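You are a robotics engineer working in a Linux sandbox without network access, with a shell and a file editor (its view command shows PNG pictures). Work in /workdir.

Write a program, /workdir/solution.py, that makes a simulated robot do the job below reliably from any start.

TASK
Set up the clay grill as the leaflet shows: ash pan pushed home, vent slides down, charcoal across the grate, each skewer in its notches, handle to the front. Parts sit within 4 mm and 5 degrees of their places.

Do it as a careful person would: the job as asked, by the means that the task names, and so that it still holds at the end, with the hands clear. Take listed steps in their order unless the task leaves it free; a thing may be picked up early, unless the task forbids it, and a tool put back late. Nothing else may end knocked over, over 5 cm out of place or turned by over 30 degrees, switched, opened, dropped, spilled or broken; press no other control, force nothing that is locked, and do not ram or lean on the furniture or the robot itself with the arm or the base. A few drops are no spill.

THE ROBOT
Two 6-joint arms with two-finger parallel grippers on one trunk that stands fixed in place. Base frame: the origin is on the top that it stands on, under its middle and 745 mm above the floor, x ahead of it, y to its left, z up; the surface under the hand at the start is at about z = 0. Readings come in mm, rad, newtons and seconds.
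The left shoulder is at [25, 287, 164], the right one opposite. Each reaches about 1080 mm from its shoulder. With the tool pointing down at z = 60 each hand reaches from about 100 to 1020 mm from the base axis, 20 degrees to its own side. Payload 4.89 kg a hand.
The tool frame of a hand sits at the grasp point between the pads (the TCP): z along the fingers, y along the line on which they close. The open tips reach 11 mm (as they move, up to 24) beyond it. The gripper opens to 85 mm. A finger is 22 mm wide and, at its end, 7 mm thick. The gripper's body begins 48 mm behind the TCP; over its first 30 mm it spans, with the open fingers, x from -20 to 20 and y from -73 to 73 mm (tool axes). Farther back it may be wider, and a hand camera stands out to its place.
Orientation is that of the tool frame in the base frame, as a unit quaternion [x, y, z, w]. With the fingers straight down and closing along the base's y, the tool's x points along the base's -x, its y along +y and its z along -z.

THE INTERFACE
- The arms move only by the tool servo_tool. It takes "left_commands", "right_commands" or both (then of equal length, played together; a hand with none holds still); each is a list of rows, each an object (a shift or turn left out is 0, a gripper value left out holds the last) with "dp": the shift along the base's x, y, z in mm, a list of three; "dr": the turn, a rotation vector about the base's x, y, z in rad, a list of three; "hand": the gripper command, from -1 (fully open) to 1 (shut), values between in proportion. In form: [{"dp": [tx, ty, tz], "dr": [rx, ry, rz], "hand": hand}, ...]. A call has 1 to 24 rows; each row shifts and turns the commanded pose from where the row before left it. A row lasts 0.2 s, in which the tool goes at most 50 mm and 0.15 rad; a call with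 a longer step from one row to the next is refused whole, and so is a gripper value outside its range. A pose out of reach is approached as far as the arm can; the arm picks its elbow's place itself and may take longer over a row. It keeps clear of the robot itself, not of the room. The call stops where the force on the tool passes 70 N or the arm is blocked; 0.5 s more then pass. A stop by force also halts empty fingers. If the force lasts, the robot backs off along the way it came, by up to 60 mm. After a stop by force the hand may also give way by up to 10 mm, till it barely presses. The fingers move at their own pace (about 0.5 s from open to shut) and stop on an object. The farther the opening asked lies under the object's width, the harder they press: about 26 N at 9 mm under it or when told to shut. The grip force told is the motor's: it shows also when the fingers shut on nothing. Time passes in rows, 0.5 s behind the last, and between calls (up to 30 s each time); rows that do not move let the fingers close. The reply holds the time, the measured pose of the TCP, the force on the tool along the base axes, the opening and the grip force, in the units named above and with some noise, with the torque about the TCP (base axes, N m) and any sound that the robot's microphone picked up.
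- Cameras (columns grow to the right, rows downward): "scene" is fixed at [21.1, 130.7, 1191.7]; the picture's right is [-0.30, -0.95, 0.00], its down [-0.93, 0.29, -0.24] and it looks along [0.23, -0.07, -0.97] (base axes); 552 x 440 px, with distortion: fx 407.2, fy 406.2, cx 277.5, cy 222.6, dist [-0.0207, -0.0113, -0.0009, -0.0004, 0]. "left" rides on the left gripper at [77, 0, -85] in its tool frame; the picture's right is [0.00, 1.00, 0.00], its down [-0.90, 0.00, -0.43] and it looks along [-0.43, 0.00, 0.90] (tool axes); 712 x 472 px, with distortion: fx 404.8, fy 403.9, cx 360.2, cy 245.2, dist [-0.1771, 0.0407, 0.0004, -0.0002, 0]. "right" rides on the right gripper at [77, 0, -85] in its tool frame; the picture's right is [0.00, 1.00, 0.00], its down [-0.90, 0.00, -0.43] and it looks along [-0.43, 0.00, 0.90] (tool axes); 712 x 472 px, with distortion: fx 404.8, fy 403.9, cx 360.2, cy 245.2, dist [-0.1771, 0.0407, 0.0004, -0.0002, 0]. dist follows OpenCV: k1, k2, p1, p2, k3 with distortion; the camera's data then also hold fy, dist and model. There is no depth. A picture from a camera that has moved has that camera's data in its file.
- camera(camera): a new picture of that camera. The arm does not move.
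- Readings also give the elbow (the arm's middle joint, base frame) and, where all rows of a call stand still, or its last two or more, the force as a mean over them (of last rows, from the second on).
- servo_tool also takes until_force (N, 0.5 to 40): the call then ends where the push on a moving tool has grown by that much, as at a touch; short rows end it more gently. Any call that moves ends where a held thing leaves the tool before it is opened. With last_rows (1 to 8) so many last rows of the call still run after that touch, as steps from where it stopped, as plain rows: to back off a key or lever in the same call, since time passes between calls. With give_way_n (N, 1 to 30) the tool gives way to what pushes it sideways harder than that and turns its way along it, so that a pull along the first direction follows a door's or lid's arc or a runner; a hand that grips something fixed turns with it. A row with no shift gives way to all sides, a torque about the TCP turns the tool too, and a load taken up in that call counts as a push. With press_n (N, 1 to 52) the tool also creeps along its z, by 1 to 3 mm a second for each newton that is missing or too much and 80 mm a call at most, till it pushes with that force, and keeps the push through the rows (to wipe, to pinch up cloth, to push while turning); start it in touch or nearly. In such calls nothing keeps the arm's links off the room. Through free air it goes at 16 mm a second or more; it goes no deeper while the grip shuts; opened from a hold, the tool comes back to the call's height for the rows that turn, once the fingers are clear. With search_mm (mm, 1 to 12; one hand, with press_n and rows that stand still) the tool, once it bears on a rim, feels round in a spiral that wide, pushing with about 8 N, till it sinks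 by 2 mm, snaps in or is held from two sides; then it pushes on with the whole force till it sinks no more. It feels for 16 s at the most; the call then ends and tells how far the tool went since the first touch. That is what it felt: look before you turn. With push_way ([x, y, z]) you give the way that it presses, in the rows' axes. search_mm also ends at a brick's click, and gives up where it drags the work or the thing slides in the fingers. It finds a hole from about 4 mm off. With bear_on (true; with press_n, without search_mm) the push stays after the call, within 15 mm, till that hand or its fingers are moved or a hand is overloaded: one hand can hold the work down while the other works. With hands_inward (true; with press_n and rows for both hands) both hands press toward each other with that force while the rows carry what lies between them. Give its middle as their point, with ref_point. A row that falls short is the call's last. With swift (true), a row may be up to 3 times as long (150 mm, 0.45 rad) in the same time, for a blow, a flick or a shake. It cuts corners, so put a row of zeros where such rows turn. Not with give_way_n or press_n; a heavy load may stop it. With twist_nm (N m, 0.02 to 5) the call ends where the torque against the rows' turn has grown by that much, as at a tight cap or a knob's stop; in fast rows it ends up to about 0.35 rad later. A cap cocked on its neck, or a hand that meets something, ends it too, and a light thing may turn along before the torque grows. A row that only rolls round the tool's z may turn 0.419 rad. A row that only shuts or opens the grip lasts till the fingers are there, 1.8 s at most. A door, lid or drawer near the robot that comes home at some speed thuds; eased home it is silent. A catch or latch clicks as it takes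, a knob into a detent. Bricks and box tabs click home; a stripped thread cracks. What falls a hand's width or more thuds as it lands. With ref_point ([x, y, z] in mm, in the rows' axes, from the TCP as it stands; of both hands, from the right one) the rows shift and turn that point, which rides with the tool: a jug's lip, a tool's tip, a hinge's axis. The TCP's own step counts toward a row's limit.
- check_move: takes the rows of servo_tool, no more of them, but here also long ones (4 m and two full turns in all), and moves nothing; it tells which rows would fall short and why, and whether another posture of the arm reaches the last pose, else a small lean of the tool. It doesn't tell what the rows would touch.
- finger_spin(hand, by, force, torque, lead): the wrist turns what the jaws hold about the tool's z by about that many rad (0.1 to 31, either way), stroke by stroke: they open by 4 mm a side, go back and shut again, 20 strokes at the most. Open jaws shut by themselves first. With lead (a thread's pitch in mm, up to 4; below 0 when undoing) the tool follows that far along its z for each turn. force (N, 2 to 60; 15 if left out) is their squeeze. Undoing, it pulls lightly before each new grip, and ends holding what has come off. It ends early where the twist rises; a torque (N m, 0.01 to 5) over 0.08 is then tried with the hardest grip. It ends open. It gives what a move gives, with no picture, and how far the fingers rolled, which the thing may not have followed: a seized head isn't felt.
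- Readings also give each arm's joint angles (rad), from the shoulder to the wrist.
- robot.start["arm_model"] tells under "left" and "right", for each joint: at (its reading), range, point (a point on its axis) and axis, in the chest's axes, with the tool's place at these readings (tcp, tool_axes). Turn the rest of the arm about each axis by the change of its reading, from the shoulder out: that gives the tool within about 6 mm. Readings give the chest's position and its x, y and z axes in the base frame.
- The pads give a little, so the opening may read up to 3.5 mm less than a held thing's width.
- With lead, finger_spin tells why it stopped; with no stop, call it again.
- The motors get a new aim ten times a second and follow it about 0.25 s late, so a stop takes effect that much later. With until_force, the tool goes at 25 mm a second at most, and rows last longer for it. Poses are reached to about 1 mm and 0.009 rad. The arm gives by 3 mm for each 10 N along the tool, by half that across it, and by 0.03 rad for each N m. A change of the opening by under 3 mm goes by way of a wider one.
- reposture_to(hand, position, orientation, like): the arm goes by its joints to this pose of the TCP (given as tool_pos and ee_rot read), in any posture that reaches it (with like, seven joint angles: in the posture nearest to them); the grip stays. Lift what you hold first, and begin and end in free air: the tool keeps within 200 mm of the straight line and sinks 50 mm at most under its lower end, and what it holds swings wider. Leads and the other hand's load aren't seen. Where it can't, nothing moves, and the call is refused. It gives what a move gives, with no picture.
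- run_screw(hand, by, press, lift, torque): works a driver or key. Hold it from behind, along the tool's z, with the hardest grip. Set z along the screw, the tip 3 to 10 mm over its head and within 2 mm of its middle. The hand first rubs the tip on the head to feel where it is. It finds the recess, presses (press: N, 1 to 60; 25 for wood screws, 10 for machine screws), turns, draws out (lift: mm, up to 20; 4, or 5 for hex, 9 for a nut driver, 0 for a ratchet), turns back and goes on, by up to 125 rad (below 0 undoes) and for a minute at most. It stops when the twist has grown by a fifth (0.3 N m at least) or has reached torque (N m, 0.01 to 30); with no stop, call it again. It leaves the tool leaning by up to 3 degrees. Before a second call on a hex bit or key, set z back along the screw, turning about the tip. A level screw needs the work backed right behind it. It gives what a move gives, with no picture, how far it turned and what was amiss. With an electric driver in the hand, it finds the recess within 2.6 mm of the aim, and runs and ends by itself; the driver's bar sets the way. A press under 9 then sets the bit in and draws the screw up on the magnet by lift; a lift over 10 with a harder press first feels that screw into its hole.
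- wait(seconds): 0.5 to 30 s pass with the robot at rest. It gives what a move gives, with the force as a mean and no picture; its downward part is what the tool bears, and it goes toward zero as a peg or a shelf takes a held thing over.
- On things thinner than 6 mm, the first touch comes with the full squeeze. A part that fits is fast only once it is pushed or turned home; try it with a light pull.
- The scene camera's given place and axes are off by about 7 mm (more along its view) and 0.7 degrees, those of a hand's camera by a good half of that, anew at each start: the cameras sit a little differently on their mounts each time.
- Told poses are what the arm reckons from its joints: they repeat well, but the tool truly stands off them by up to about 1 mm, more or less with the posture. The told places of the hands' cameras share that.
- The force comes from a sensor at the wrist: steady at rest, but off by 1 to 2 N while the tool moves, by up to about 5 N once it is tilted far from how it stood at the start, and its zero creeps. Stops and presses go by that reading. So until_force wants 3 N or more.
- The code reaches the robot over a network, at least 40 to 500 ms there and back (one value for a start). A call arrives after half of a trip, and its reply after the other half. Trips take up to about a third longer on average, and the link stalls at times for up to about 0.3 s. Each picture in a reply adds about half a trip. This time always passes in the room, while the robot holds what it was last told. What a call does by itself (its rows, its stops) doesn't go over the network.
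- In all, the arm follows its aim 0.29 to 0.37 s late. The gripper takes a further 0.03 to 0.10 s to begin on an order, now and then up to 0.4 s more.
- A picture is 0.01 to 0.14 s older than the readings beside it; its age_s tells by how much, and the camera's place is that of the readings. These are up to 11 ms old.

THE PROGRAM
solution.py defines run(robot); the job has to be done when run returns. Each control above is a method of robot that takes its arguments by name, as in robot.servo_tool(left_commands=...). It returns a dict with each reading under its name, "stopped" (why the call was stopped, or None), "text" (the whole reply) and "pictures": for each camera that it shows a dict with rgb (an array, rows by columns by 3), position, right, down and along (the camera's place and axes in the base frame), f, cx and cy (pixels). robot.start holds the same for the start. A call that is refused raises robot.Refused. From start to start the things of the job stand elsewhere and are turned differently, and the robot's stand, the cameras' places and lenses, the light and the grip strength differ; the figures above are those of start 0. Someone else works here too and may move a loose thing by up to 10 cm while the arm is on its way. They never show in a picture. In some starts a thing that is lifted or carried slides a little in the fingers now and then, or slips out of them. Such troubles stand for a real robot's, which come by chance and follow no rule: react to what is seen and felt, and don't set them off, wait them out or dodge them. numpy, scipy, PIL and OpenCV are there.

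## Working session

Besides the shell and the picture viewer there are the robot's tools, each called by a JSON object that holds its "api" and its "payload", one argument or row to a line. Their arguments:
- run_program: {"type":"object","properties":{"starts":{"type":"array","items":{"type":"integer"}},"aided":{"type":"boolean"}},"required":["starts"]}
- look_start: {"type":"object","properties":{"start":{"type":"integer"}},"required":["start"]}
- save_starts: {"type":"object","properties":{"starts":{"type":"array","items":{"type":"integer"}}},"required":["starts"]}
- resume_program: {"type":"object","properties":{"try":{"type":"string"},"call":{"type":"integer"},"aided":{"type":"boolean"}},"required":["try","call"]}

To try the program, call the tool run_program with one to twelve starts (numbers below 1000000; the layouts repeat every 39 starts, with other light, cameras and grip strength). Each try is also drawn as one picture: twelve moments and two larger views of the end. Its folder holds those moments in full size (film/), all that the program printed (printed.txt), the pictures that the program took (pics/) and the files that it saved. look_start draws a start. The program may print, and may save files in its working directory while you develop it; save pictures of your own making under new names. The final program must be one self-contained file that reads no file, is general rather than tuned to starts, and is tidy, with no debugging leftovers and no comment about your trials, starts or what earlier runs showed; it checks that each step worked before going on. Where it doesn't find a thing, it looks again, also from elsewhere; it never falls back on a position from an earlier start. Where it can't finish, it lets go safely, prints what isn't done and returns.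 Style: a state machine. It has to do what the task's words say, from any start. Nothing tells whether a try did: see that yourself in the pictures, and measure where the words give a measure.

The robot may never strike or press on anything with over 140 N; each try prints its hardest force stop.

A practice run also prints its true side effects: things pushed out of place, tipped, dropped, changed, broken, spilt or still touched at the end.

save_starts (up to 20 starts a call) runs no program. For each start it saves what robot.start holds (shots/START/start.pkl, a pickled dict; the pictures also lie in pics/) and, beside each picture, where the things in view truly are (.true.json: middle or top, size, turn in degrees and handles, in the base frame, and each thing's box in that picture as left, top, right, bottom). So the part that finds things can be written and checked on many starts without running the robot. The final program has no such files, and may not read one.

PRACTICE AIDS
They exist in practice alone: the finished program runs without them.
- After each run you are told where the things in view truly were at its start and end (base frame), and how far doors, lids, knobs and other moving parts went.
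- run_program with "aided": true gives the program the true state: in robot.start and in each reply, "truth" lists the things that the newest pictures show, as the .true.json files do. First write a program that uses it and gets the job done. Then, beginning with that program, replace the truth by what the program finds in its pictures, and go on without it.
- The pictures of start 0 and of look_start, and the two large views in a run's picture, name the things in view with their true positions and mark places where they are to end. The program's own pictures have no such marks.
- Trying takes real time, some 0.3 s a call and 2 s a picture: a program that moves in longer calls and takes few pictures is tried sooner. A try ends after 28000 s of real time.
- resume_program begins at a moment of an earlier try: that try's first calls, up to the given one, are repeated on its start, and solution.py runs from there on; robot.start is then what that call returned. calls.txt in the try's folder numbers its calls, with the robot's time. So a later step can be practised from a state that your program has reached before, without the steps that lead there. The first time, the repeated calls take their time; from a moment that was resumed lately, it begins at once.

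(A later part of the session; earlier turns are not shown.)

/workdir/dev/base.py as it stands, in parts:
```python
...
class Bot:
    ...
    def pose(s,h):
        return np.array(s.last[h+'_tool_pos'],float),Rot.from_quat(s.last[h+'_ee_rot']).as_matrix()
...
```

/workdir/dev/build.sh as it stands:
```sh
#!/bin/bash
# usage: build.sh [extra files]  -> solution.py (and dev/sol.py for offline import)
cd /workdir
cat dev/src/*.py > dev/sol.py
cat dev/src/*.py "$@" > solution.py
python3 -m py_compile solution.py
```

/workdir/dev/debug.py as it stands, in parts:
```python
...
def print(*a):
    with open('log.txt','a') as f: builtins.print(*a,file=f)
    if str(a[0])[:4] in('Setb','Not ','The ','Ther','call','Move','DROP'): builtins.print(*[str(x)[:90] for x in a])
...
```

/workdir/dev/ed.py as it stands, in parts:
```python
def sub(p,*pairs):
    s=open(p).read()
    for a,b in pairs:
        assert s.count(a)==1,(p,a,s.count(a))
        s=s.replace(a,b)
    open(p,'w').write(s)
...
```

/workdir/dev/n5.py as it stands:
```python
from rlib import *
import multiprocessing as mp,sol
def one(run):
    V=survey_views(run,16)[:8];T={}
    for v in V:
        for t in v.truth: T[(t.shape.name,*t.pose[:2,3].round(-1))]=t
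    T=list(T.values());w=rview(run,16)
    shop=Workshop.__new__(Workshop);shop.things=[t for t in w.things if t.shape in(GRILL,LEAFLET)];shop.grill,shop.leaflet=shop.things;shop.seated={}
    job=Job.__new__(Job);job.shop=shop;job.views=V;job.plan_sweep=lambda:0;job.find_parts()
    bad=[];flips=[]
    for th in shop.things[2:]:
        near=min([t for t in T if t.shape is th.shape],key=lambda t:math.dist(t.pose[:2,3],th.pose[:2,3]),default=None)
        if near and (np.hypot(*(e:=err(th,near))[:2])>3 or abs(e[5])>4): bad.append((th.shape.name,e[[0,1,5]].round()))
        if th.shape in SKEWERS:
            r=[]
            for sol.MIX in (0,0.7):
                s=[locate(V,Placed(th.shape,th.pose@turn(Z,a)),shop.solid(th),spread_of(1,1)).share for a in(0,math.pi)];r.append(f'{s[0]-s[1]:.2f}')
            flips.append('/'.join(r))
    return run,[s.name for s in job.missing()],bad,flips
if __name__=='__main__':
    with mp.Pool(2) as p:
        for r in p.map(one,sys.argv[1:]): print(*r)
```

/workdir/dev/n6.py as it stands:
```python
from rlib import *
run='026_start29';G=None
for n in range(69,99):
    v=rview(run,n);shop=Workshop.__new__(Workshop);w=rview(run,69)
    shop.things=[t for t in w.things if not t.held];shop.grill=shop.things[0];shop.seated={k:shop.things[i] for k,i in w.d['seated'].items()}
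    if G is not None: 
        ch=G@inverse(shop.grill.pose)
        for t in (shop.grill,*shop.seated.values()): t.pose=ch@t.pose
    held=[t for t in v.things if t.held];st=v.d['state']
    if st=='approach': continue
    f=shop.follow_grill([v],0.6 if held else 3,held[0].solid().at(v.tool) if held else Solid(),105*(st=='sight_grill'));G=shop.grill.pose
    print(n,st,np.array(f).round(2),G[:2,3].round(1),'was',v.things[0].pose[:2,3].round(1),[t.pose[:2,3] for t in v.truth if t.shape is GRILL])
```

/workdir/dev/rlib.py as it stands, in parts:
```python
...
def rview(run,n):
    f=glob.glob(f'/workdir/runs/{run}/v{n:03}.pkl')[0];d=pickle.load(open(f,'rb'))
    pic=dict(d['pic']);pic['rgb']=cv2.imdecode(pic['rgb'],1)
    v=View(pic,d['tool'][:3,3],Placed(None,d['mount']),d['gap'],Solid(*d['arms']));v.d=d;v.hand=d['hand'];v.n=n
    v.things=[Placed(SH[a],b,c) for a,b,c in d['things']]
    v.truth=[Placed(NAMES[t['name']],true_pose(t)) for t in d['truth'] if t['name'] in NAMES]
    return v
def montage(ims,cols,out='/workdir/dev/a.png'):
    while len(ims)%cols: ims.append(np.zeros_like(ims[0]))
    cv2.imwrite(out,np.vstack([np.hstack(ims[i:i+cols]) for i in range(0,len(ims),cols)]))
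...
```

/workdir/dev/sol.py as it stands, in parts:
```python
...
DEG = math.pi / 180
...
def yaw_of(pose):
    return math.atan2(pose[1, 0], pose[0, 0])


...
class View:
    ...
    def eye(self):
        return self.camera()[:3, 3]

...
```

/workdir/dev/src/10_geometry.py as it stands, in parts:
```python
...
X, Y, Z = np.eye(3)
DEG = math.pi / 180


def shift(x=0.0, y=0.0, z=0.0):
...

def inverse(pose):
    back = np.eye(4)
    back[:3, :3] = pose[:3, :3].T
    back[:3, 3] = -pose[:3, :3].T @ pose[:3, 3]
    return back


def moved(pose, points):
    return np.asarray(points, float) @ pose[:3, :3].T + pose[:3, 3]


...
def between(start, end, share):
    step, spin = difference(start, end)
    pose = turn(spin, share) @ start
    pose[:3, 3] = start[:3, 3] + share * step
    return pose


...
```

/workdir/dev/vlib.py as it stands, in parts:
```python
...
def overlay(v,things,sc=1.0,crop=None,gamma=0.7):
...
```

```bash
cd /workdir/dev && sed -n 149,180p ../runs/026_start29/log.txt | cut -c1-200 | grep -v "log held"; python3 - <<'E'
from rlib import *
for n in (69,79,80,82,86,88,96):
    v=rview('026_start29',n);print(n,v.mount.pose[:3,3],v.things[0].pose[:3,3],yaw_of(v.things[0].pose)/DEG,v.things[0].pose[2,:3],[ (t['centre'],t['yaw'],t['tilt']) for t in v.d['truth'] if t['name']=='clay grill'],v.d['pic'].get('age_s'))
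E
python3 rlib.py 026_start29 t 79 82 86 96
```

```text
    fit v[76] grill s=0.96 last=[0.96, 216.0] d=[0.5 1.  0. ] r=[0. 0. 0.] vs truth [-0.3 -0.3  5.5] yaw 0.5 tilt 0.0/0
    fit v[77] grill s=0.98 last=[0.98, 226.0] d=[ 0.1 -0.1  0. ] r=[ 0.  0. -0.] vs truth [-0.2 -0.3  5.5] yaw 0.5 tilt 0.0/0
    fit v[78] grill s=0.98 last=[0.98, 213.0] d=[-0.1  0.1  0. ] r=[0. 0. 0.] vs truth [-0.3 -0.3  5.5] yaw 0.5 tilt 0.0/0
      stop: stopped in row 9 (right hand): touch [ 0.2  0.4 -0.5] at [-0.2 -0.9 48.4] [-0. -0. -0.] []
    not seated, try 1
    fit v[79] grill s=0.98 last=[0.98, 222.0] d=[-0.1 -0.3  0. ] r=[ 0.  0. -0.] vs truth [-0.4 -0.5  5.5] yaw 0.5 tilt 0.0/0
    fit v[80] grill s=0.98 last=[0.98, 244.0] d=[-0.1  0.3  0. ] r=[0. 0. 0.] vs truth [-0.4 -0.2  5.5] yaw 0.5 tilt 0.0/0
    fit v[81] grill s=0.80 last=[0.8, 263.0] d=[0.1 0.5 0. ] r=[ 0.  0. -0.] vs truth [-0.3  0.3  5.5] yaw 0.5 tilt 0.0/0
      stop: stopped in row 11 (right hand): touch [-0.1  0.4  1. ] at [ 0.1  0.6 42.6] [-0.  -0.2  0.1] []
    not seated, try 2
    fit v[82] grill s=0.83 last=[0.83, 260.0] d=[-0.1  1.1  0. ] r=[0. 0. 0.] vs truth [-0.4  1.4  5.5] yaw 0.5 tilt 0.0/0
    fit v[83] grill s=0.69 last=[0.69, 271.0] d=[ 0.1 -0.4  0. ] r=[ 0.  0. -0.] vs truth [-0.3  1.   5.5] yaw 0.5 tilt 0.0/0
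    fit v[84] grill s=0.69 last=[0.69, 259.0] d=[ 0.1 -0.4  0. ] r=[ 0.  0. -0.] vs truth [-0.3  1.   5.5] yaw 0.5 tilt 0.0/0
      stop: stopped in row 7 (right hand): touch [-0.3  0.2  0.7] at [ 1.3  0.4 55.7] [-0.1  0.2  0.1] []
    not seated, try 3
    fit v[85] grill s=0.66 last=[0.66, 235.0] d=[-0.2 -0.6  0. ] r=[ 0.  0. -0.] vs truth [-0.6  0.9  5.5] yaw 0.5 tilt 0.0/0
Setback: the log has slid too far in the fingers
      stop: stopped in row 6 (right hand): touch [-0.2  0.7  0.1] at [ 0.2 -0.1 11.7] [-0.1 -0.2 -0.2] []
    seated off [ 0.2 -0.1 11.7] [-0.1 -0.2 -0.2] squeeze 30.0 tries 0
   MOVED sight_grill charcoal log [589.0, -488.0, 18.0] 170.0 tilt 60
    fit v[86] grill s=0.87 last=[0.87, 340.0] d=[-0.5  2.7  0. ] r=[ 0.   0.  -0.1] vs truth [-0.9  4.1  5.5] yaw 0.5 tilt 0.0/0
[409 t=929] sight_grill up to v86 [] []
69 [ 80.44   2.22 -88.56] [ 479.83 -286.95    0.02] -88.49541740262627 [0. 0. 1.] [([480.0, -286.0, 58.0], -89.0, 0)] 0.042
79 [ 80.44   2.22 -88.56] [ 479.75 -286.29    0.02] -88.48133424151604 [0. 0. 1.] [([480.0, -286.0, 58.0], -89.0, 0)] 0.039
80 [ 80.44   2.22 -88.56] [ 479.65 -286.54    0.02] -88.49655398575302 [0. 0. 1.] [([480.0, -286.0, 58.0], -89.0, 0)] 0.014
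82 [ 80.44   2.22 -88.56] [ 479.7  -285.69    0.02] -88.47621258245908 [0. 0. 1.] [([480.0, -286.0, 58.0], -89.0, 0)] 0.013
86 [ 80.44   2.22 -88.56] [ 479.56 -284.58    0.02] -88.46530429904959 [0. 0. 1.] [([480.0, -286.0, 58.0], -89.0, 0)] 0.032
88 [ 80.44   2.22 -88.56] [ 479.1  -281.89    0.02] -88.49834665714884 [0. 0. 1.] [([480.0, -286.0, 58.0], -89.0, 0)] 0.035
96 [ 80.44   2.22 -88.56] [ 479.56 -301.86    0.02] -88.4057320866979 [0. 0. 1.] [([480.0, -286.0, 58.0], -89.0, 0)] 0.028
```

View /workdir/dev/a.png

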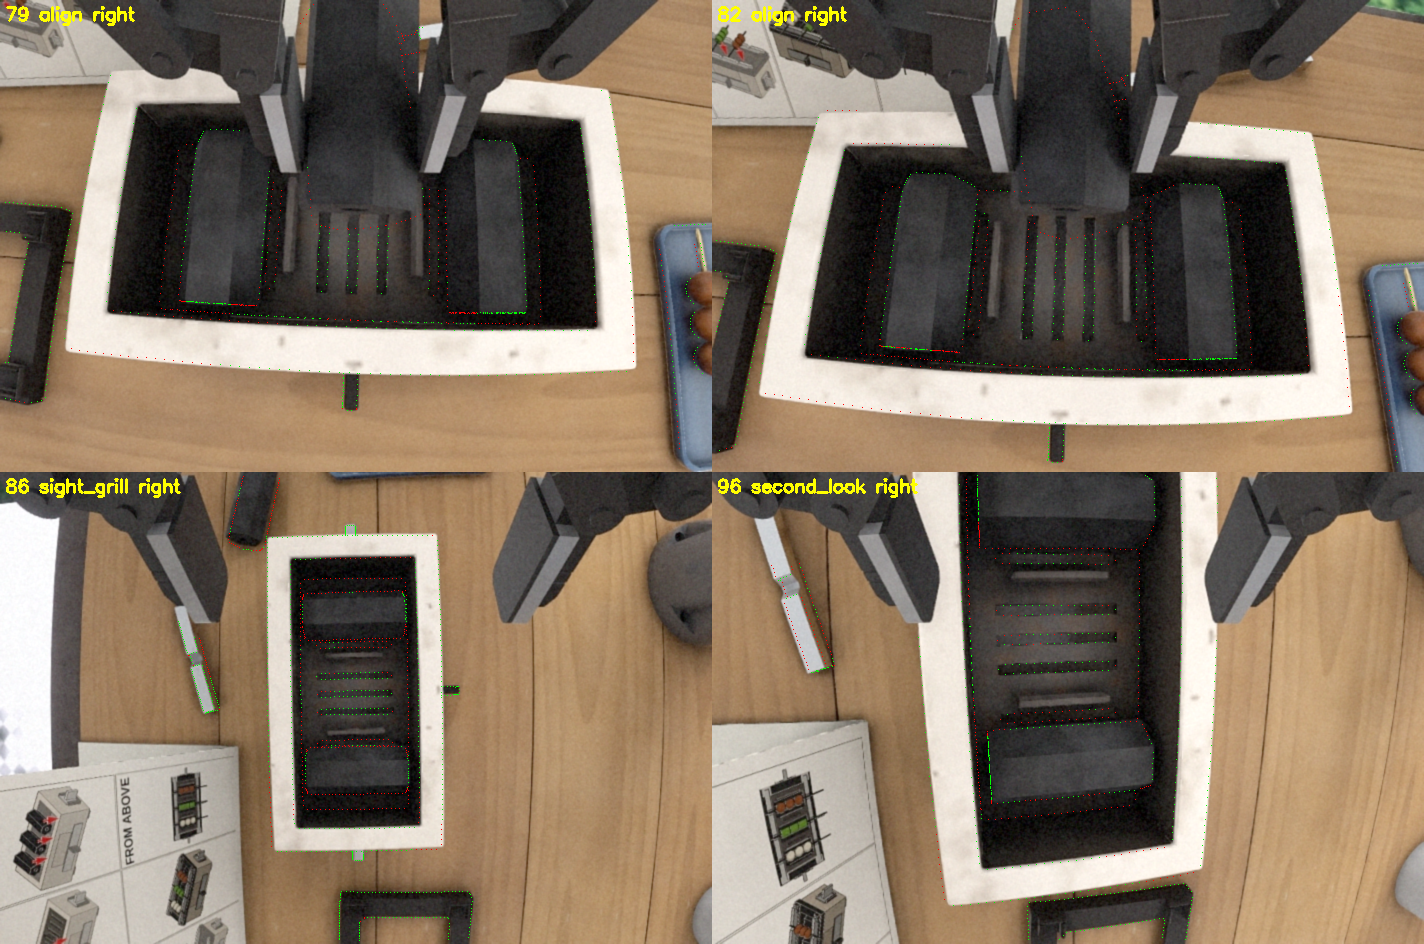

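```bash
cd /workdir/dev && python3 - <<'E'
from rlib import *
for run,ns in (('026_start29',(20,40,60,69,79,82,88,96)),('026_start38',(20,40,60,75,85,95))):
    print(run,['%.0e'%np.abs((R:=rview(run,n).things[0].pose[:3,:3])@R.T-np.eye(3)).max() for n in ns])
E
python3 - <<'E'
import sys;sys.path.insert(0,'/workdir/dev')
from ed import *
between('/workdir/dev/src/10_geometry.py','def inverse(','def moved(','')
sub('/workdir/dev/src/10_geometry.py',('DEG = math.pi / 180\n','DEG = math.pi / 180\ninverse = np.linalg.inv\n'))
E
./build.sh; OMP_NUM_THREADS=1 python3 n6.py | awk '{print $1,$2,$3,$4,$5,$6,$7,$8,$9}' | tail -14
```

```text
026_start29 ['1e-15', '3e-12', '2e-08', '2e-07', '1e-03', '3e-02', '2e-01', '5e-01']
026_start38 ['5e-15', '1e-11', '7e-08', '7e-08', '7e-08', '7e-08']
84 align [ 0.99 256.74] [ 479.5 -286.4] was
85 align [ 0.95 223.57] [ 479.3 -286.8] was
86 sight_grill [ 1. 313.75] [ 479.2 -287.1] was
88 sight_grill [ 1. 318.19] [ 479.1 -287.2] was
89 inspect [ 0.99 153.59] [ 479.7 -287.8] was
90 inspect [ 0.99 131.53] [ 479. -287.8] was
91 inspect [ 0.99 162.18] [ 478.9 -287.5] was
92 inspect [ 0.99 135.16] [ 479.9 -287.3] was
93 second_look [ 1. 214.53] [ 479.3 -287.5] was
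94 second_look [ 1. 212.47] [ 479.8 -287.3] was
95 second_look [ 0.99 198.55] [ 478.9 -287.3] was
96 second_look [ 0.99 197.9 ] [ 480. -287.]
97 second_look [ 0.99 192.63] [ 479.7 -287.3] was
98 second_look [ 0.99 195.17] [ 478.7 -287.1] was
```

```bash
cd /workdir && dev/build.sh dev/debug.py
```

```text
(no output)
```

{"api": "run_program", "payload": {
  "starts": [10,11,13,14,16,17],
  "aided": true
}}

```text
start 10: the program ran to its end; ended at 988 s after 495 calls; force stops 0; side effects: none; picture: runs/031_start10/film.png
truly, at the start (base frame, mm): clay grill middle [490.0, 5.0, 58.0], turned -97.0 degrees; ash pan middle [300.0, 61.0, 15.0], turned -93.0 degrees; fire grate middle [266.0, 280.0, 11.0], turned -77.0 degrees; charcoal log middle [266.0, -85.0, 18.0], turned -104.0 degrees; charcoal log middle [280.0, -166.0, 18.0], turned -80.0 degrees; charcoal log middle [260.0, -285.0, 18.0], turned -155.0 degrees; vent slide middle [380.0, -184.0, 22.0], turned 174.0 degrees; vent slide middle [477.0, -177.0, 22.0], turned 76.0 degrees; rim frame middle [434.0, 347.0, 13.0], turned 90.0 degrees; notched bar middle [553.0, 322.0, 8.0], turned -99.0 degrees; notched bar middle [655.0, -338.0, 8.0], turned -61.0 degrees; dumpling skewer middle [444.0, -314.0, 18.0], turned -91.0 degrees; leek skewer middle [460.0, -446.0, 11.0], turned 113.0 degrees; meatball skewer middle [445.0, -262.0, 18.0], turned -91.0 degrees; leaflet middle [691.0, 273.0, 133.0], turned -90.0 degrees; square dish middle [446.0, -314.0, 6.0], turned -91.0 degrees
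truly, at the end (base frame, mm): clay grill middle [490.0, 5.0, 58.0], turned -97.0 degrees; ash pan middle [465.0, 8.0, 41.0], turned -97.0 degrees; fire grate middle [490.0, 5.0, 69.0], turned -97.0 degrees; charcoal log middle [499.0, 71.0, 82.0], turned -98.0 degrees; charcoal log middle [484.0, -61.0, 82.0], turned -96.0 degrees; charcoal log middle [491.0, 5.0, 82.0], turned -96.0 degrees; vent slide middle [508.0, 145.0, 52.0], turned 83.0 degrees; vent slide middle [474.0, -135.0, 52.0], turned -97.0 degrees; rim frame middle [491.0, 5.0, 116.0], turned 83.0 degrees; notched bar middle [546.0, -2.0, 127.0], turned -97.0 degrees; notched bar middle [437.0, 12.0, 127.0], turned -97.0 degrees; dumpling skewer middle [481.0, 72.0, 130.0], turned -97.0 degrees; leek skewer middle [474.0, 8.0, 130.0], turned -97.0 degrees; meatball skewer middle [466.0, -58.0, 130.0], turned -97.0 degrees
Setback: the log has slid too far in the fingers
Setback: the log is not where it was seen
Setback: the dumpling skewer is not where it was seen
The grill is set up.
calls 495 pics 124 time 987.8 cpu 100.976859411

start 11: the program ran to its end; ended at 833 s after 394 calls; force stops 0; side effects: none; picture: runs/031_start11/film.png
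truly, at the start (base frame, mm): clay grill middle [460.0, 30.0, 58.0], turned -90.0 degrees; ash pan middle [271.0, 80.0, 15.0], turned 161.0 degrees; fire grate middle [195.0, 327.0, 11.0], turned -88.0 degrees; charcoal log middle [222.0, -113.0, 18.0], turned 70.0 degrees; charcoal log middle [265.0, -262.0, 18.0], turned 119.0 degrees; charcoal log middle [195.0, -381.0, 18.0], turned 150.0 degrees; vent slide middle [331.0, -123.0, 22.0], turned -69.0 degrees; vent slide middle [459.0, -172.0, 22.0], turned 152.0 degrees; rim frame middle [391.0, 450.0, 13.0], turned -108.0 degrees; notched bar middle [568.0, 260.0, 8.0], turned 84.0 degrees; notched bar middle [605.0, -108.0, 8.0], turned -114.0 degrees; dumpling skewer middle [425.0, -315.0, 18.0], turned -90.0 degrees; leek skewer middle [425.0, -367.0, 16.0], turned -90.0 degrees; meatball skewer middle [425.0, -263.0, 18.0], turned -90.0 degrees; leaflet middle [699.0, 280.0, 133.0], turned -90.0 degrees; square dish middle [427.0, -315.0, 6.0], turned -90.0 degrees
truly, at the end (base frame, mm): clay grill middle [460.0, 30.0, 58.0], turned -90.0 degrees; ash pan middle [435.0, 30.0, 41.0], turned -90.0 degrees; fire grate middle [461.0, 30.0, 69.0], turned 90.0 degrees; charcoal log middle [461.0, 97.0, 82.0], turned 90.0 degrees; charcoal log middle [460.0, -35.0, 82.0], turned 90.0 degrees; charcoal log middle [460.0, 31.0, 82.0], turned 90.0 degrees; vent slide middle [460.0, 171.0, 52.0], turned 90.0 degrees; vent slide middle [461.0, -111.0, 52.0], turned -90.0 degrees; rim frame middle [460.0, 29.0, 116.0], turned -90.0 degrees; notched bar middle [405.0, 29.0, 127.0], turned 90.0 degrees; notched bar middle [515.0, 29.0, 127.0], turned -90.0 degrees; dumpling skewer middle [445.0, 94.0, 130.0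], turned -90.0 degrees; leek skewer middle [444.0, 29.0, 130.0], turned -90.0 degrees; meatball skewer middle [444.0, -37.0, 130.0], turned -90.0 degrees
Setback: the right vent slide lies 4 mm and 2 degrees off its place
Not done: right vent slide
calls 394 pics 92 time 832.8 cpu 85.493282867

start 13: the program ran to its end; ended at 842 s after 450 calls; force stops 0; side effects: none; picture: runs/031_start13/film.png
truly, at the start (base frame, mm): clay grill middle [475.0, 33.0, 58.0], turned -93.0 degrees; ash pan middle [270.0, 49.0, 15.0], turned -84.0 degrees; fire grate middle [218.0, 288.0, 11.0], turned -116.0 degrees; charcoal log middle [291.0, -102.0, 18.0], turned -24.0 degrees; charcoal log middle [362.0, -264.0, 18.0], turned -118.0 degrees; charcoal log middle [238.0, -369.0, 18.0], turned 106.0 degrees; vent slide middle [372.0, -140.0, 22.0], turned -101.0 degrees; vent slide middle [539.0, -183.0, 22.0], turned -155.0 degrees; rim frame middle [420.0, 348.0, 13.0], turned -101.0 degrees; notched bar middle [552.0, 326.0, 8.0], turned -85.0 degrees; notched bar middle [681.0, -77.0, 8.0], turned 126.0 degrees; dumpling skewer middle [546.0, -339.0, 18.0], turned -91.0 degrees; leek skewer middle [530.0, -404.0, 16.0], turned -88.0 degrees; meatball skewer middle [548.0, -287.0, 18.0], turned -91.0 degrees; leaflet middle [692.0, 281.0, 133.0], turned -92.0 degrees; square dish middle [548.0, -339.0, 6.0], turned -91.0 degrees
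truly, at the end (base frame, mm): clay grill middle [475.0, 33.0, 58.0], turned -93.0 degrees; ash pan middle [450.0, 35.0, 41.0], turned -93.0 degrees; fire grate middle [475.0, 33.0, 69.0], turned -93.0 degrees; charcoal log middle [479.0, 100.0, 82.0], turned -93.0 degrees; charcoal log middle [471.0, -33.0, 82.0], turned 87.0 degrees; charcoal log middle [475.0, 35.0, 82.0], turned 87.0 degrees; vent slide middle [468.0, -108.0, 52.0], turned -93.0 degrees; vent slide middle [483.0, 174.0, 52.0], turned 87.0 degrees; rim frame middle [475.0, 32.0, 116.0], turned -93.0 degrees; notched bar middle [530.0, 29.0, 127.0], turned -93.0 degrees; notched bar middle [420.0, 35.0, 127.0], turned 87.0 degrees; dumpling skewer middle [463.0, 100.0, 130.0], turned -93.0 degrees; leek skewer middle [458.0, 33.0, 130.0], turned -93.0 degrees; meatball skewer middle [455.0, -33.0, 130.0], turned -93.0 degrees
Setback: the log stays 8 mm short of its place
The grill is set up.
calls 450 pics 107 time 841.5 cpu 77.177904882

start 14: the program ran to its end; ended at 769 s after 401 calls; force stops 0; side effects: none; picture: runs/031_start14/film.png
truly, at the start (base frame, mm): clay grill middle [442.0, -261.0, 58.0], turned -88.0 degrees; ash pan middle [253.0, -249.0, 15.0], turned -110.0 degrees; fire grate middle [183.0, 13.0, 11.0], turned -77.0 degrees; charcoal log middle [267.0, -413.0, 18.0], turned -111.0 degrees; charcoal log middle [179.0, -537.0, 18.0], turned 98.0 degrees; charcoal log middle [327.0, -595.0, 18.0], turned 154.0 degrees; vent slide middle [341.0, -496.0, 22.0], turned -125.0 degrees; vent slide middle [432.0, -461.0, 22.0], turned 114.0 degrees; rim frame middle [375.0, 50.0, 13.0], turned -83.0 degrees; notched bar middle [500.0,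 68.0, 8.0], turned -86.0 degrees; notched bar middle [620.0, -393.0, 8.0], turned -70.0 degrees; dumpling skewer middle [495.0, -629.0, 18.0], turned -94.0 degrees; leek skewer middle [491.0, -681.0, 16.0], turned -94.0 degrees; meatball skewer middle [498.0, -577.0, 18.0], turned -94.0 degrees; leaflet middle [676.0, -14.0, 133.0], turned -90.0 degrees; square dish middle [496.0, -629.0, 6.0], turned -94.0 degrees
truly, at the end (base frame, mm): clay grill middle [442.0, -261.0, 58.0], turned -88.0 degrees; ash pan middle [417.0, -263.0, 41.0], turned -88.0 degrees; fire grate middle [443.0, -262.0, 69.0], turned -88.0 degrees; charcoal log middle [444.0, -328.0, 82.0], turned -88.0 degrees; charcoal log middle [442.0, -262.0, 82.0], turned 91.0 degrees; charcoal log middle [440.0, -195.0, 82.0], turned -86.0 degrees; vent slide middle [439.0, -120.0, 52.0], turned 92.0 degrees; vent slide middle [446.0, -402.0, 52.0], turned -88.0 degrees; rim frame middle [443.0, -261.0, 116.0], turned -88.0 degrees; notched bar middle [389.0, -262.0, 127.0], turned -88.0 degrees; notched bar middle [498.0, -259.0, 127.0], turned -89.0 degrees; dumpling skewer middle [425.0, -194.0, 130.0], turned -88.0 degrees; leek skewer middle [428.0, -262.0, 130.0], turned -88.0 degrees; meatball skewer middle [428.0, -327.0, 130.0], turned -88.0 degrees; pine panel middle [406.0, 450.0, 78.0], turned -90.0 degrees; maple panel middle [355.0, 450.0, 78.0], turned -90.0 degrees
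Setback: the left hand stopped on its way: stopped in row 8 (left hand): the held thing left the to
The grill is set up.
calls 401 pics 95 time 769.5 cpu 74.302682282

start 16: the program ran to its end; ended at 1143 s after 499 calls; force stops 0; side effects: none; picture: runs/031_start16/film.png
truly, at the start (base frame, mm): clay grill middle [497.0, -58.0, 58.0], turned -86.0 degrees; ash pan middle [273.0, -42.0, 15.0], turned -94.0 degrees; fire grate middle [232.0, 292.0, 11.0], turned 76.0 degrees; charcoal log middle [180.0, -181.0, 18.0], turned 119.0 degrees; charcoal log middle [171.0, -266.0, 18.0], turned -100.0 degrees; charcoal log middle [197.0, -363.0, 18.0], turned -90.0 degrees; vent slide middle [277.0, -232.0, 22.0], turned -66.0 degrees; vent slide middle [527.0, -278.0, 22.0], turned -5.0 degrees; rim frame middle [427.0, 254.0, 13.0], turned -93.0 degrees; notched bar middle [554.0, 260.0, 8.0], turned -101.0 degrees; notched bar middle [660.0, -302.0, 8.0], turned 60.0 degrees; dumpling skewer middle [440.0, -451.0, 18.0], turned -88.0 degrees; leek skewer middle [443.0, -503.0, 16.0], turned -88.0 degrees; meatball skewer middle [438.0, -399.0, 18.0], turned -88.0 degrees; leaflet middle [697.0, 108.0, 133.0], turned -90.0 degrees; square dish middle [442.0, -451.0, 6.0], turned -88.0 degrees
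truly, at the end (base frame, mm): clay grill middle [497.0, -58.0, 58.0], turned -86.0 degrees; ash pan middle [472.0, -60.0, 41.0], turned -86.0 degrees; fire grate middle [497.0, -58.0, 69.0], turned -86.0 degrees; charcoal log middle [493.0, 8.0, 82.0], turned 94.0 degrees; charcoal log middle [502.0, -126.0, 82.0], turned -86.0 degrees; charcoal log middle [498.0, -58.0, 82.0], turned 94.0 degrees; vent slide middle [508.0, -198.0, 52.0], turned -86.0 degrees; vent slide middle [487.0, 83.0, 52.0], turned 94.0 degrees; rim frame middle [498.0, -58.0, 116.0], turned -86.0 degrees; notched bar middle [443.0, -62.0, 127.0], turned -86.0 degrees; notched bar middle [553.0, -54.0, 127.0], turned 94.0 degrees; dumpling skewer middle [477.0, 6.0, 130.0], turned -86.0 degrees; leek skewer middle [480.0, -58.0, 130.0], turned -86.0 degrees; meatball skewer middle [485.0, -124.0, 130.0], turned -86.0 degrees; pine panel middle [407.0, 650.0, 78.0], turned -90.0 degrees; pine panel middle [451.0, 650.0, 78.0], turned -90.0 degrees
Setback: the left hand stopped on its way: stopped in row 1 (left hand): the held thing left the to
Setback: the grate is not where it was seen
Setback: the right hand stopped on its way: the arm fell short
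Setback: the right hand stopped on its way: stopped in row 24 (right hand): the held thing left the
The grill is set up.
calls 499 pics 118 time 1143.2 cpu 98.477068318

start 17: the program ran to its end; ended at 696 s after 375 calls; force stops 0; side effects: kg leek broken; picture: runs/031_start17/film.png
truly, at the start (base frame, mm): clay grill middle [460.0, 30.0, 58.0], turned -90.0 degrees; ash pan middle [248.0, 64.0, 15.0], turned 74.0 degrees; fire grate middle [235.0, 323.0, 11.0], turned -68.0 degrees; charcoal log middle [228.0, -132.0, 18.0], turned -178.0 degrees; charcoal log middle [343.0, -392.0, 18.0], turned 134.0 degrees; charcoal log middle [107.0, -206.0, 18.0], turned -134.0 degrees; vent slide middle [381.0, -186.0, 22.0], turned -75.0 degrees; vent slide middle [455.0, -160.0, 22.0], turned -146.0 degrees; rim frame middle [432.0, 350.0, 13.0], turned -100.0 degrees; notched bar middle [573.0, 366.0, 8.0], turned -85.0 degrees; notched bar middle [651.0, -130.0, 8.0], turned 144.0 degrees; dumpling skewer middle [534.0, -352.0, 18.0], turned -104.0 degrees; leek skewer middle [521.0, -402.0, 16.0], turned -104.0 degrees; meatball skewer middle [547.0, -301.0, 18.0], turned -104.0 degrees; leaflet middle [699.0, 282.0, 133.0], turned -90.0 degrees; square dish middle [535.0, -352.0, 6.0], turned -104.0 degrees
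truly, at the end (base frame, mm): clay grill middle [460.0, 30.0, 58.0], turned -90.0 degrees; ash pan middle [434.0, 30.0, 41.0], turned -90.0 degrees; fire grate middle [460.0, 31.0, 69.0], turned -90.0 degrees; charcoal log middle [460.0, 97.0, 82.0], turned -89.0 degrees; charcoal log middle [460.0, -36.0, 82.0], turned 90.0 degrees; charcoal log middle [460.0, 30.0, 82.0], turned -90.0 degrees; vent slide middle [460.0, -111.0, 52.0], turned -90.0 degrees; rim frame middle [461.0, 29.0, 116.0], turned -90.0 degrees; notched bar middle [516.0, 30.0, 127.0], turned -90.0 degrees; notched bar middle [406.0, 29.0, 127.0], turned 90.0 degrees; dumpling skewer middle [442.0, 95.0, 130.0], turned -90.0 degrees; leek skewer middle [443.0, 28.0, 129.0], turned -89.0 degrees; meatball skewer middle [441.0, -36.0, 130.0], turned -90.0 degrees
The grill is set up.
calls 375 pics 86 time 696.3 cpu 68.517508909
```

```bash
cd /workdir && grep -n -A16 "PLAN leek" runs/031_start17/log.txt | cut -c1-190; for r in runs/031_*/ runs/026_*/; do echo $r $(grep -A7 "PLAN leek" $r/log.txt | grep "gap" | tr -d '\n'); done; ls runs/031_start17 | grep -v pkl; cat runs/031_start17/printed.txt | tail -5
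```

```text
122:[306 t=567] PLAN leek skewer at [ 536.5 -405.3   16. ] -> leek skewer left lean 20 x [-0.   0.9  0.3] open 22 cost 4.8 cpu 0.7
123-    fit v[70] leek skewer s=0.98 last=[0.98, 105.23] d=[ 0.7 -1.   0.2] r=[ 0.   0.  -0.1] vs truth [ 0.2 -0.2  0.2] yaw -0.4 tilt 0.0/0
124-    fit v[70, 71] leek skewer s=0.99 last=[0.97, 96.05] d=[-0.2  0.1  0.3] r=[0. 0. 0.] vs truth [ 0.  -0.1  0.5] yaw -0.4 tilt 0.0/0
125-    gap 2.7 37.5
126-    fit v[72] leek skewer held s=0.75 last=[0.75, 57.81] d=[-0.2  2.   1.4] r=[-0.  -0.7  0.2] vs truth [ 0.  -1.5 -0.3] yaw -0.3 tilt 0.8/0
127-    fit v[72] rim frame s=0.91 last=[0.91, 163.83] d=[ 0.1 -1.4  0. ] r=[ 0.  -0.  -0.1] vs truth [-0.1 -0.6 -0.4] yaw 0.1 tilt 0.1/0
128-      stop: stopped in row 10 (left hand): touch [-0.3 -0.6  1.2] at [ 1.5  0.6 -0.2] [-0.   0.2 -0.4] []
129-    seated off [ 1.5  0.6 -0.2] [-0.   0.2 -0.4] squeeze 38.3 tries 0
130-    fit v[73, 74] rim frame s=0.99 last=[1.0, 274.1] d=[-0.3  0.3  0. ] r=[0. 0. 0.] vs truth [-0.4 -0.3 -0.4] yaw 0.1 tilt 0.1/0
131-    fit v[73, 74] leek skewer s=0.99 last=[0.98, 114.78] d=[ 1.  -0.9 -0.9] r=[-0.   0.   0.5] vs truth [0.1 0.3 0.1] yaw -0.6 tilt 0.0/70
132-    VERIFY leek skewer [ 0.9  1.  -0.2] [-0.  -0.   0.5]
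133-[334 t=628] PLAN meatball skewer at [ 563.2 -304.5   18. ] -> meatball skewer right lean 0 x [-0. -1. -0.] open 42 cost 4.5 cpu 0.7
134-    fit v[75] meatball skewer s=0.97 last=[0.97, 94.58] d=[ 0.4 -0.5  0.3] r=[0.  0.  0.1] vs truth [ 0.6 -0.   0.3] yaw -0.2 tilt 0.0/0
135-    fit v[75, 76] meatball skewer s=0.99 last=[0.97, 86.58] d=[-0.4 -0.1  1.3] r=[ 0.  0. -0.] vs truth [ 0.2 -0.1  1.7] yaw -0.3 tilt 0.0/0
136-    gap 25.9 3.7
137-    fit v[77] meatball skewer held s=0.95 last=[0.95, 75.32] d=[ 0.2 -0.1 -0.4] r=[ 0.1  0.4 -0.3] vs truth [-0.1 -0.2  2. ] yaw -0.1 tilt 1.1/1
138-    fit v[77] rim frame s=0.58 last=[0.58, 181.55] d=[-0.1  0.2  0. ] r=[-0.  0.  0.] vs truth [-0.5 -0.1 -0.4] yaw 0.2 tilt 0.1/0
runs/031_start10/ gap 3.2 33.3
runs/031_start11/ gap 3.0 19.5
runs/031_start13/ gap 3.2 20.1
runs/031_start14/ gap 2.8 33.4
runs/031_start16/ gap 3.2 26.9
runs/031_start17/ gap 2.7 37.5
runs/026_start23/ gap 3.2 39.6
runs/026_start29/
runs/026_start32/ gap 3.2 22.8
runs/026_start38/ gap 3.2 33.0
runs/026_start7/ gap 3.1 26.1
runs/026_start9/ gap 3.2 26.9
calls.txt
film
film.png
log.txt
pics
printed.txt
solution.py
The grill is set up.
calls 375 pics 86 time 696.3 cpu 68.517508909
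```

```bash
cd /workdir/dev && python3 - <<'E'
from rlib import *
ims=[]
for run,n in (('031_start17',71),('031_start17',72),('031_start17',74),('031_start17',73)):
    v=rview(run,n);im=overlay(v,[],1.0);cv2.putText(im,f"{run} {n} {v.d['state']}",(5,20),0,0.6,(0,255,255),2);ims.append(im)
    print([t for t in v.d['truth'] if 'leek' in t['name']])
montage(ims,2)
E
cd ..; for r in runs/031_*/ runs/026_*/ runs/019_*/; do echo $r leek $(grep -A7 "PLAN leek" $r/log.txt | grep "gap" | tr -d '\n') / dumpling $(grep -A7 "PLAN dump" $r/log.txt | grep "gap" | tr -d '\n') roll $(grep -B1 "VERIFY .* skewer" $r/log.txt | grep -o "/[0-9]*$" | tr -d '\n'); done
```

```text
[{'name': 'leek skewer', 'centre': [521.0, -402.0, 16.0], 'size': [22.0, 177.0, 22.0], 'yaw': -104.0, 'tilt': 0, 'foot_top_z': [5.0, 27.0]}]
[{'name': 'leek skewer', 'centre': [442.0, 29.0, 159.0], 'size': [22.0, 177.0, 22.0], 'yaw': -90.0, 'tilt': 0, 'foot_top_z': [148.0, 170.0]}]
[{'name': 'leek skewer', 'centre': [443.0, 28.0, 129.0], 'size': [22.0, 177.0, 22.0], 'yaw': -89.0, 'tilt': 70, 'foot_top_z': [116.0, 143.0]}]
[{'name': 'leek skewer', 'centre': [443.0, 28.0, 129.0], 'size': [22.0, 177.0, 22.0], 'yaw': -89.0, 'tilt': 70, 'foot_top_z': [116.0, 143.0]}]
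runs/031_start10/ leek gap 3.2 33.3 / dumpling gap 3.2 34.3 roll /23/23/23
runs/031_start11/ leek gap 3.0 19.5 / dumpling gap 3.0 18.9 roll /23/23/23
runs/031_start13/ leek gap 3.2 20.1 / dumpling gap 3.6 19.7 roll /18/23/23
runs/031_start14/ leek gap 2.8 33.4 / dumpling gap 3.2 34.4 roll /23/24/23
runs/031_start16/ leek gap 3.2 26.9 / dumpling gap 3.2 27.2 gap 3.2 27.6 roll /23/68/23
runs/031_start17/ leek gap 2.7 37.5 / dumpling gap 3.2 39.0 roll /23/70/23
runs/026_start23/ leek gap 3.2 39.6 / dumpling gap 3.2 39.8 roll /23/68/1
runs/026_start29/ leek / dumpling roll
runs/026_start32/ leek gap 3.2 22.8 / dumpling gap 3.2 22.9 roll /1/23/23
runs/026_start38/ leek gap 3.2 33.0 / dumpling gap 3.2 34.0 roll /23/69/23
runs/026_start7/ leek gap 3.1 26.1 / dumpling gap 3.1 25.5 roll /23/23/23
runs/026_start9/ leek gap 3.2 26.9 / dumpling gap 3.2 26.9 roll /23/67/23
runs/019_start0/ leek gap 3.3 gap 3.3 / dumpling gap 3.6 roll /23/23/23
runs/019_start19/ leek gap 3.1 / dumpling gap 3.1 roll /23/23/23
runs/019_start23/ leek gap 3.2 / dumpling gap 3.2 roll /23/68/71
runs/019_start29/ leek / dumpling roll
runs/019_start3/ leek gap 3.2 / dumpling gap 3.2 roll /23/23/68
runs/019_start37/ leek gap 3.1 gap 3.1 / dumpling gap 3.1 roll /23/67/23
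runs/019_start38/ leek gap 3.2 / dumpling gap 3.2 roll /23/92/44
runs/019_start9/ leek gap 3.2 / dumpling gap 3.2 roll /23/23/23grep: runs/019_start29//log.txt: No such file or directory
grep: runs/019_start29//log.txt: No such file or directory
grep: runs/019_start29//log.txt: No such file or directory
```

View /workdir/dev/a.png

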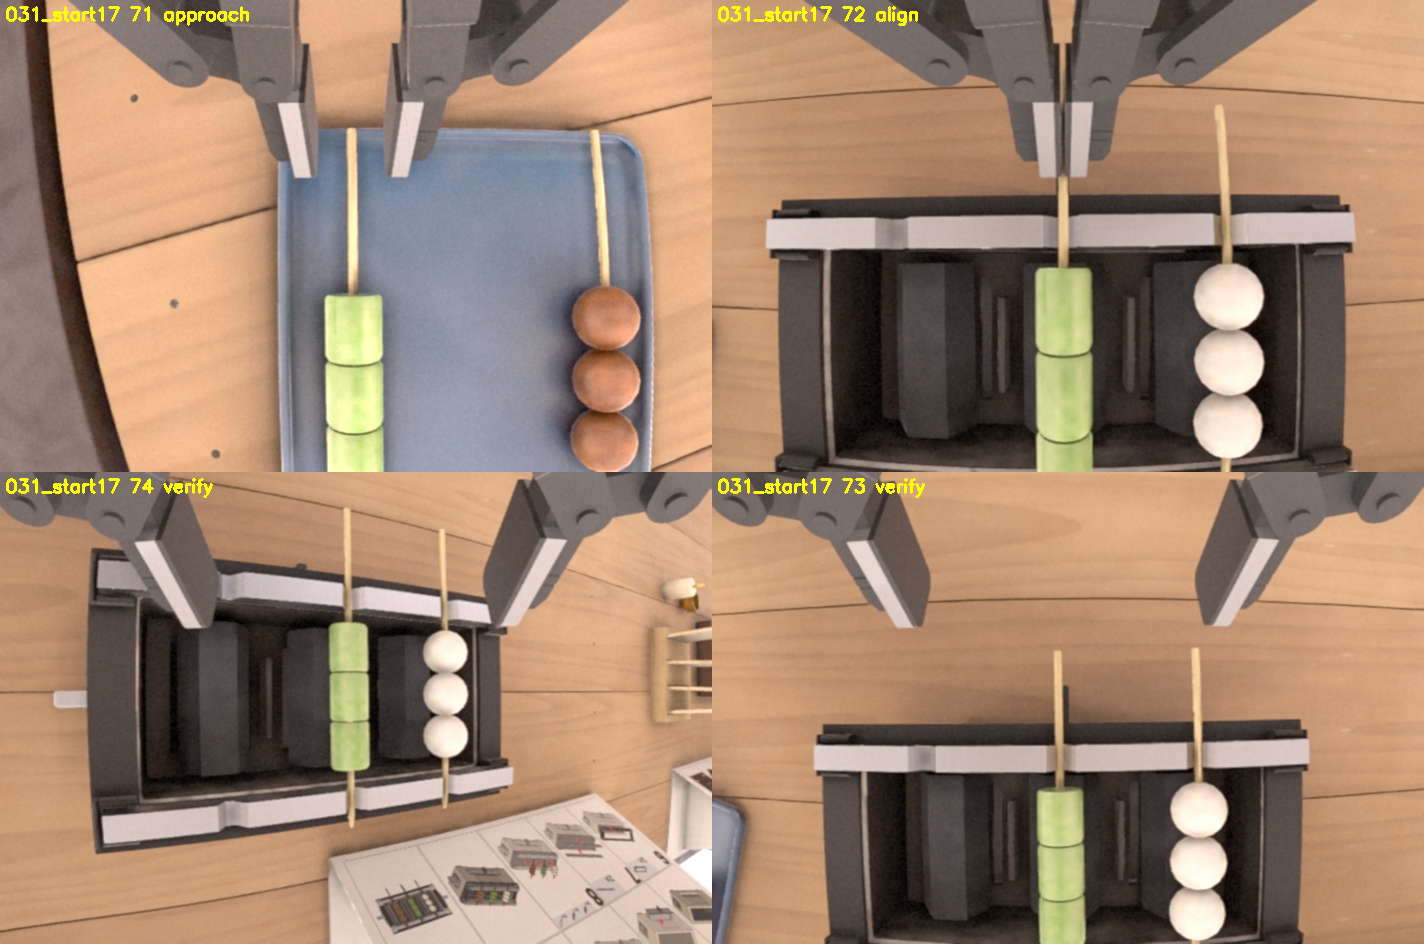

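```bash
cd /workdir; grep -n -B12 -A4 "Setback" runs/031_start11/log.txt | cut -c1-185; echo ----; grep -n -m1 -B7 -A12 "Setback" runs/031_start10/log.txt | cut -c1-185
```

```text
12-    fit v[18, 19] ash pan s=0.80 last=[0.72, 233.31] d=[-0.5  0.2  0.2] r=[ 0.  -0.3 -0.1] vs truth [0.8 0.6 0.2] yaw 0.0 tilt 0.3/0
13-    VERIFY ash pan [-0.3 -0.5  1.1] [ 0.3  0.  -0.1]
14-[64 t=177] PLAN vent slide at [ 459.8 -172.     0. ] -> right vent slide left lean 10 x [-1.   0.   0.2] open 28 cost 6.4 cpu 0.8
15-    fit v[20] vent slide s=0.88 last=[0.88, 103.31] d=[-0.7  0.8  0.3] r=[ 0.  0. -0.] vs truth [0.1 0.8 0.3] yaw -0.4 tilt 0.0/0
16-    fit v[20, 21] vent slide s=0.86 last=[0.84, 103.46] d=[ 0.1  0.  -0.4] r=[ 0.  0. -0.] vs truth [ 0.2  0.9 -0.2] yaw -0.4 tilt 0.0/0
17-    gap 9.9 23.8
18-    fit v[22] vent slide held s=0.97 last=[0.97, 75.03] d=[-0.7  0.   0.6] r=[-0.  -0.2 -0. ] vs truth [0.2 0.7 0.3] yaw 0.6 tilt 0.4/0
19-    fit v[22] grill s=0.99 last=[0.99, 108.06] d=[-0.5 -0.   0. ] r=[ 0.   0.  -0.1] vs truth [0.4 0.4 4.6] yaw 0.0 tilt 0.0/0
20-      stop: stopped in row 9 (left hand): touch [-0.6  0.3  0.5] at [-0.5  0.4 -0.2] [ 0.1 -0.2 -0.3] []
21-    seated off [-0.5  0.4 -0.2] [ 0.1 -0.2 -0.3] squeeze 23.4 tries 0
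22-    fit v[23, 24] grill s=0.79 last=[0.89, 215.98] d=[1.1 0.4 0. ] r=[ 0.   0.  -0.2] vs truth [1.5 0.8 4.6] yaw -0.2 tilt 0.0/0
23-    fit v[23, 24] vent slide s=0.73 last=[0.59, 64.99] d=[0.9 1.2 3.5] r=[ 0.2 -1.2 -1.1] vs truth [0.5 2.5 3.5] yaw -1.3 tilt 1.2/2
24:Setback: the right vent slide lies 4 mm and 2 degrees off its place
25-    fit v[25] grill s=1.00 last=[1.0, 317.86] d=[-1.6 -0.   0. ] r=[0.  0.  0.2] vs truth [-0.2  0.8  4.6] yaw 0.0 tilt 0.0/0
26-[95 t=246] sight_grill up to v25 [] []
27-[95 t=246] PLAN vent slide at [ 331.3 -123.     0. ] -> left vent slide left lean 25 x [-0.9  0.   0.4] open 28 cost 3.0 cpu 1.6
28-    fit v[26] vent slide s=0.95 last=[0.95, 106.23] d=[ 0.3  0.7 -0.4] r=[ 0.   0.  -0.3] vs truth [ 0.6  0.7 -0.4] yaw -0.3 tilt 0.0/0
----
96-    fit v[56] grill s=0.90 last=[0.9, 221.98] d=[ 0.1 -0.3  0. ] r=[ 0.  0. -0.] vs truth [ 0.5 -0.2  4.7] yaw 0.3 tilt 0.0/0
97-      stop: stopped in row 11 (right hand): touch [0.5 0.  1.3] at [-2.1  0.6 40. ] [0.  0.3 0.3] []
98-    not seated, try 4
99-    fit v[57] log held s=0.59 last=[0.59, 155.14] d=[ 5.6 -0.2  0.6] r=[ 0.1  4.5 -0.2] vs truth [39.9 -4.7 -6.4] yaw 1.4 tilt 4.4/21
100-    fit v[57] grill s=0.97 last=[0.97, 197.49] d=[ 0.1 -0.   0. ] r=[ 0.  0. -0.] vs truth [ 0.7 -0.3  4.7] yaw 0.3 tilt 0.0/0
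101-    fit v[58] log held s=0.56 last=[0.56, 90.47] d=[2.6 0.5 0.5] r=[-0.1 -0.  -0.1] vs truth [ 41.4  -5.4 -10.4] yaw 1.2 tilt 0.1/26
102-    fit v[58] grill s=0.99 last=[0.99, 199.01] d=[0.1 0.1 0. ] r=[ 0.  0. -0.] vs truth [ 0.8 -0.1  4.7] yaw 0.3 tilt 0.0/0
103:Setback: the log has slid too far in the fingers
104-      stop: stopped in row 10 (right hand): touch [-0.5 -0.2  0.9] at [ 0.6 -0.4  4.7] [-0.2 -0.2  0.1] []
105-    seated off [ 0.6 -0.4  4.7] [-0.2 -0.2  0.1] squeeze 37.9 tries 0
106-   MOVED sight_grill charcoal log [340.0, 2.0, 18.0] -30.0 tilt 0
107-    fit v[59] grill s=1.00 last=[1.0, 321.98] d=[-0.3 -0.8  0. ] r=[0. 0. 0.] vs truth [ 0.5 -0.9  4.7] yaw 0.3 tilt 0.0/0
108-[241 t=491] sight_grill up to v59 [] []
109-[241 t=491] PLAN log at [360.   36.5  17.8] -> [320.   36.5] left lean 30 x [ 0.  1. -0.] open 45.6 cost 11.6 cpu 2.1
110-    fit v[60] log s=0.17 last=[0.17, 100.85] d=[-2.2 -3.9 -0.3] r=[ 0.   0.  -0.2] vs truth [17.8 30.7 -0.5] yaw -0.2 tilt 0.0/0
111-Setback: the log is not where it was seen
112-    fit v[61] grill s=1.00 last=[1.0, 319.07] d=[0.2 0.6 0. ] r=[ 0.  0. -0.] vs truth [ 0.7 -0.3  4.7] yaw 0.3 tilt 0.0/0
113-[249 t=511] sight_grill up to v61 [] ['log']
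114-    fit v[62, 63, 64, 65] grill s=1.00 last=[0.98, 99.37] d=[0.4 0.2 0. ] r=[ 0.   0.  -0.1] vs truth [ 1.1 -0.1  4.7] yaw 0.2 tilt 0.0/0
115-    fit v[62, 63, 64, 65] log s=1.00 last=[0.98, 104.58] d=[-0.  -0.  -0.6] r=[ 0.  0. -0.] vs truth [ 0.2 -0.  -0.8] yaw 0.1 tilt 0.0/0
```

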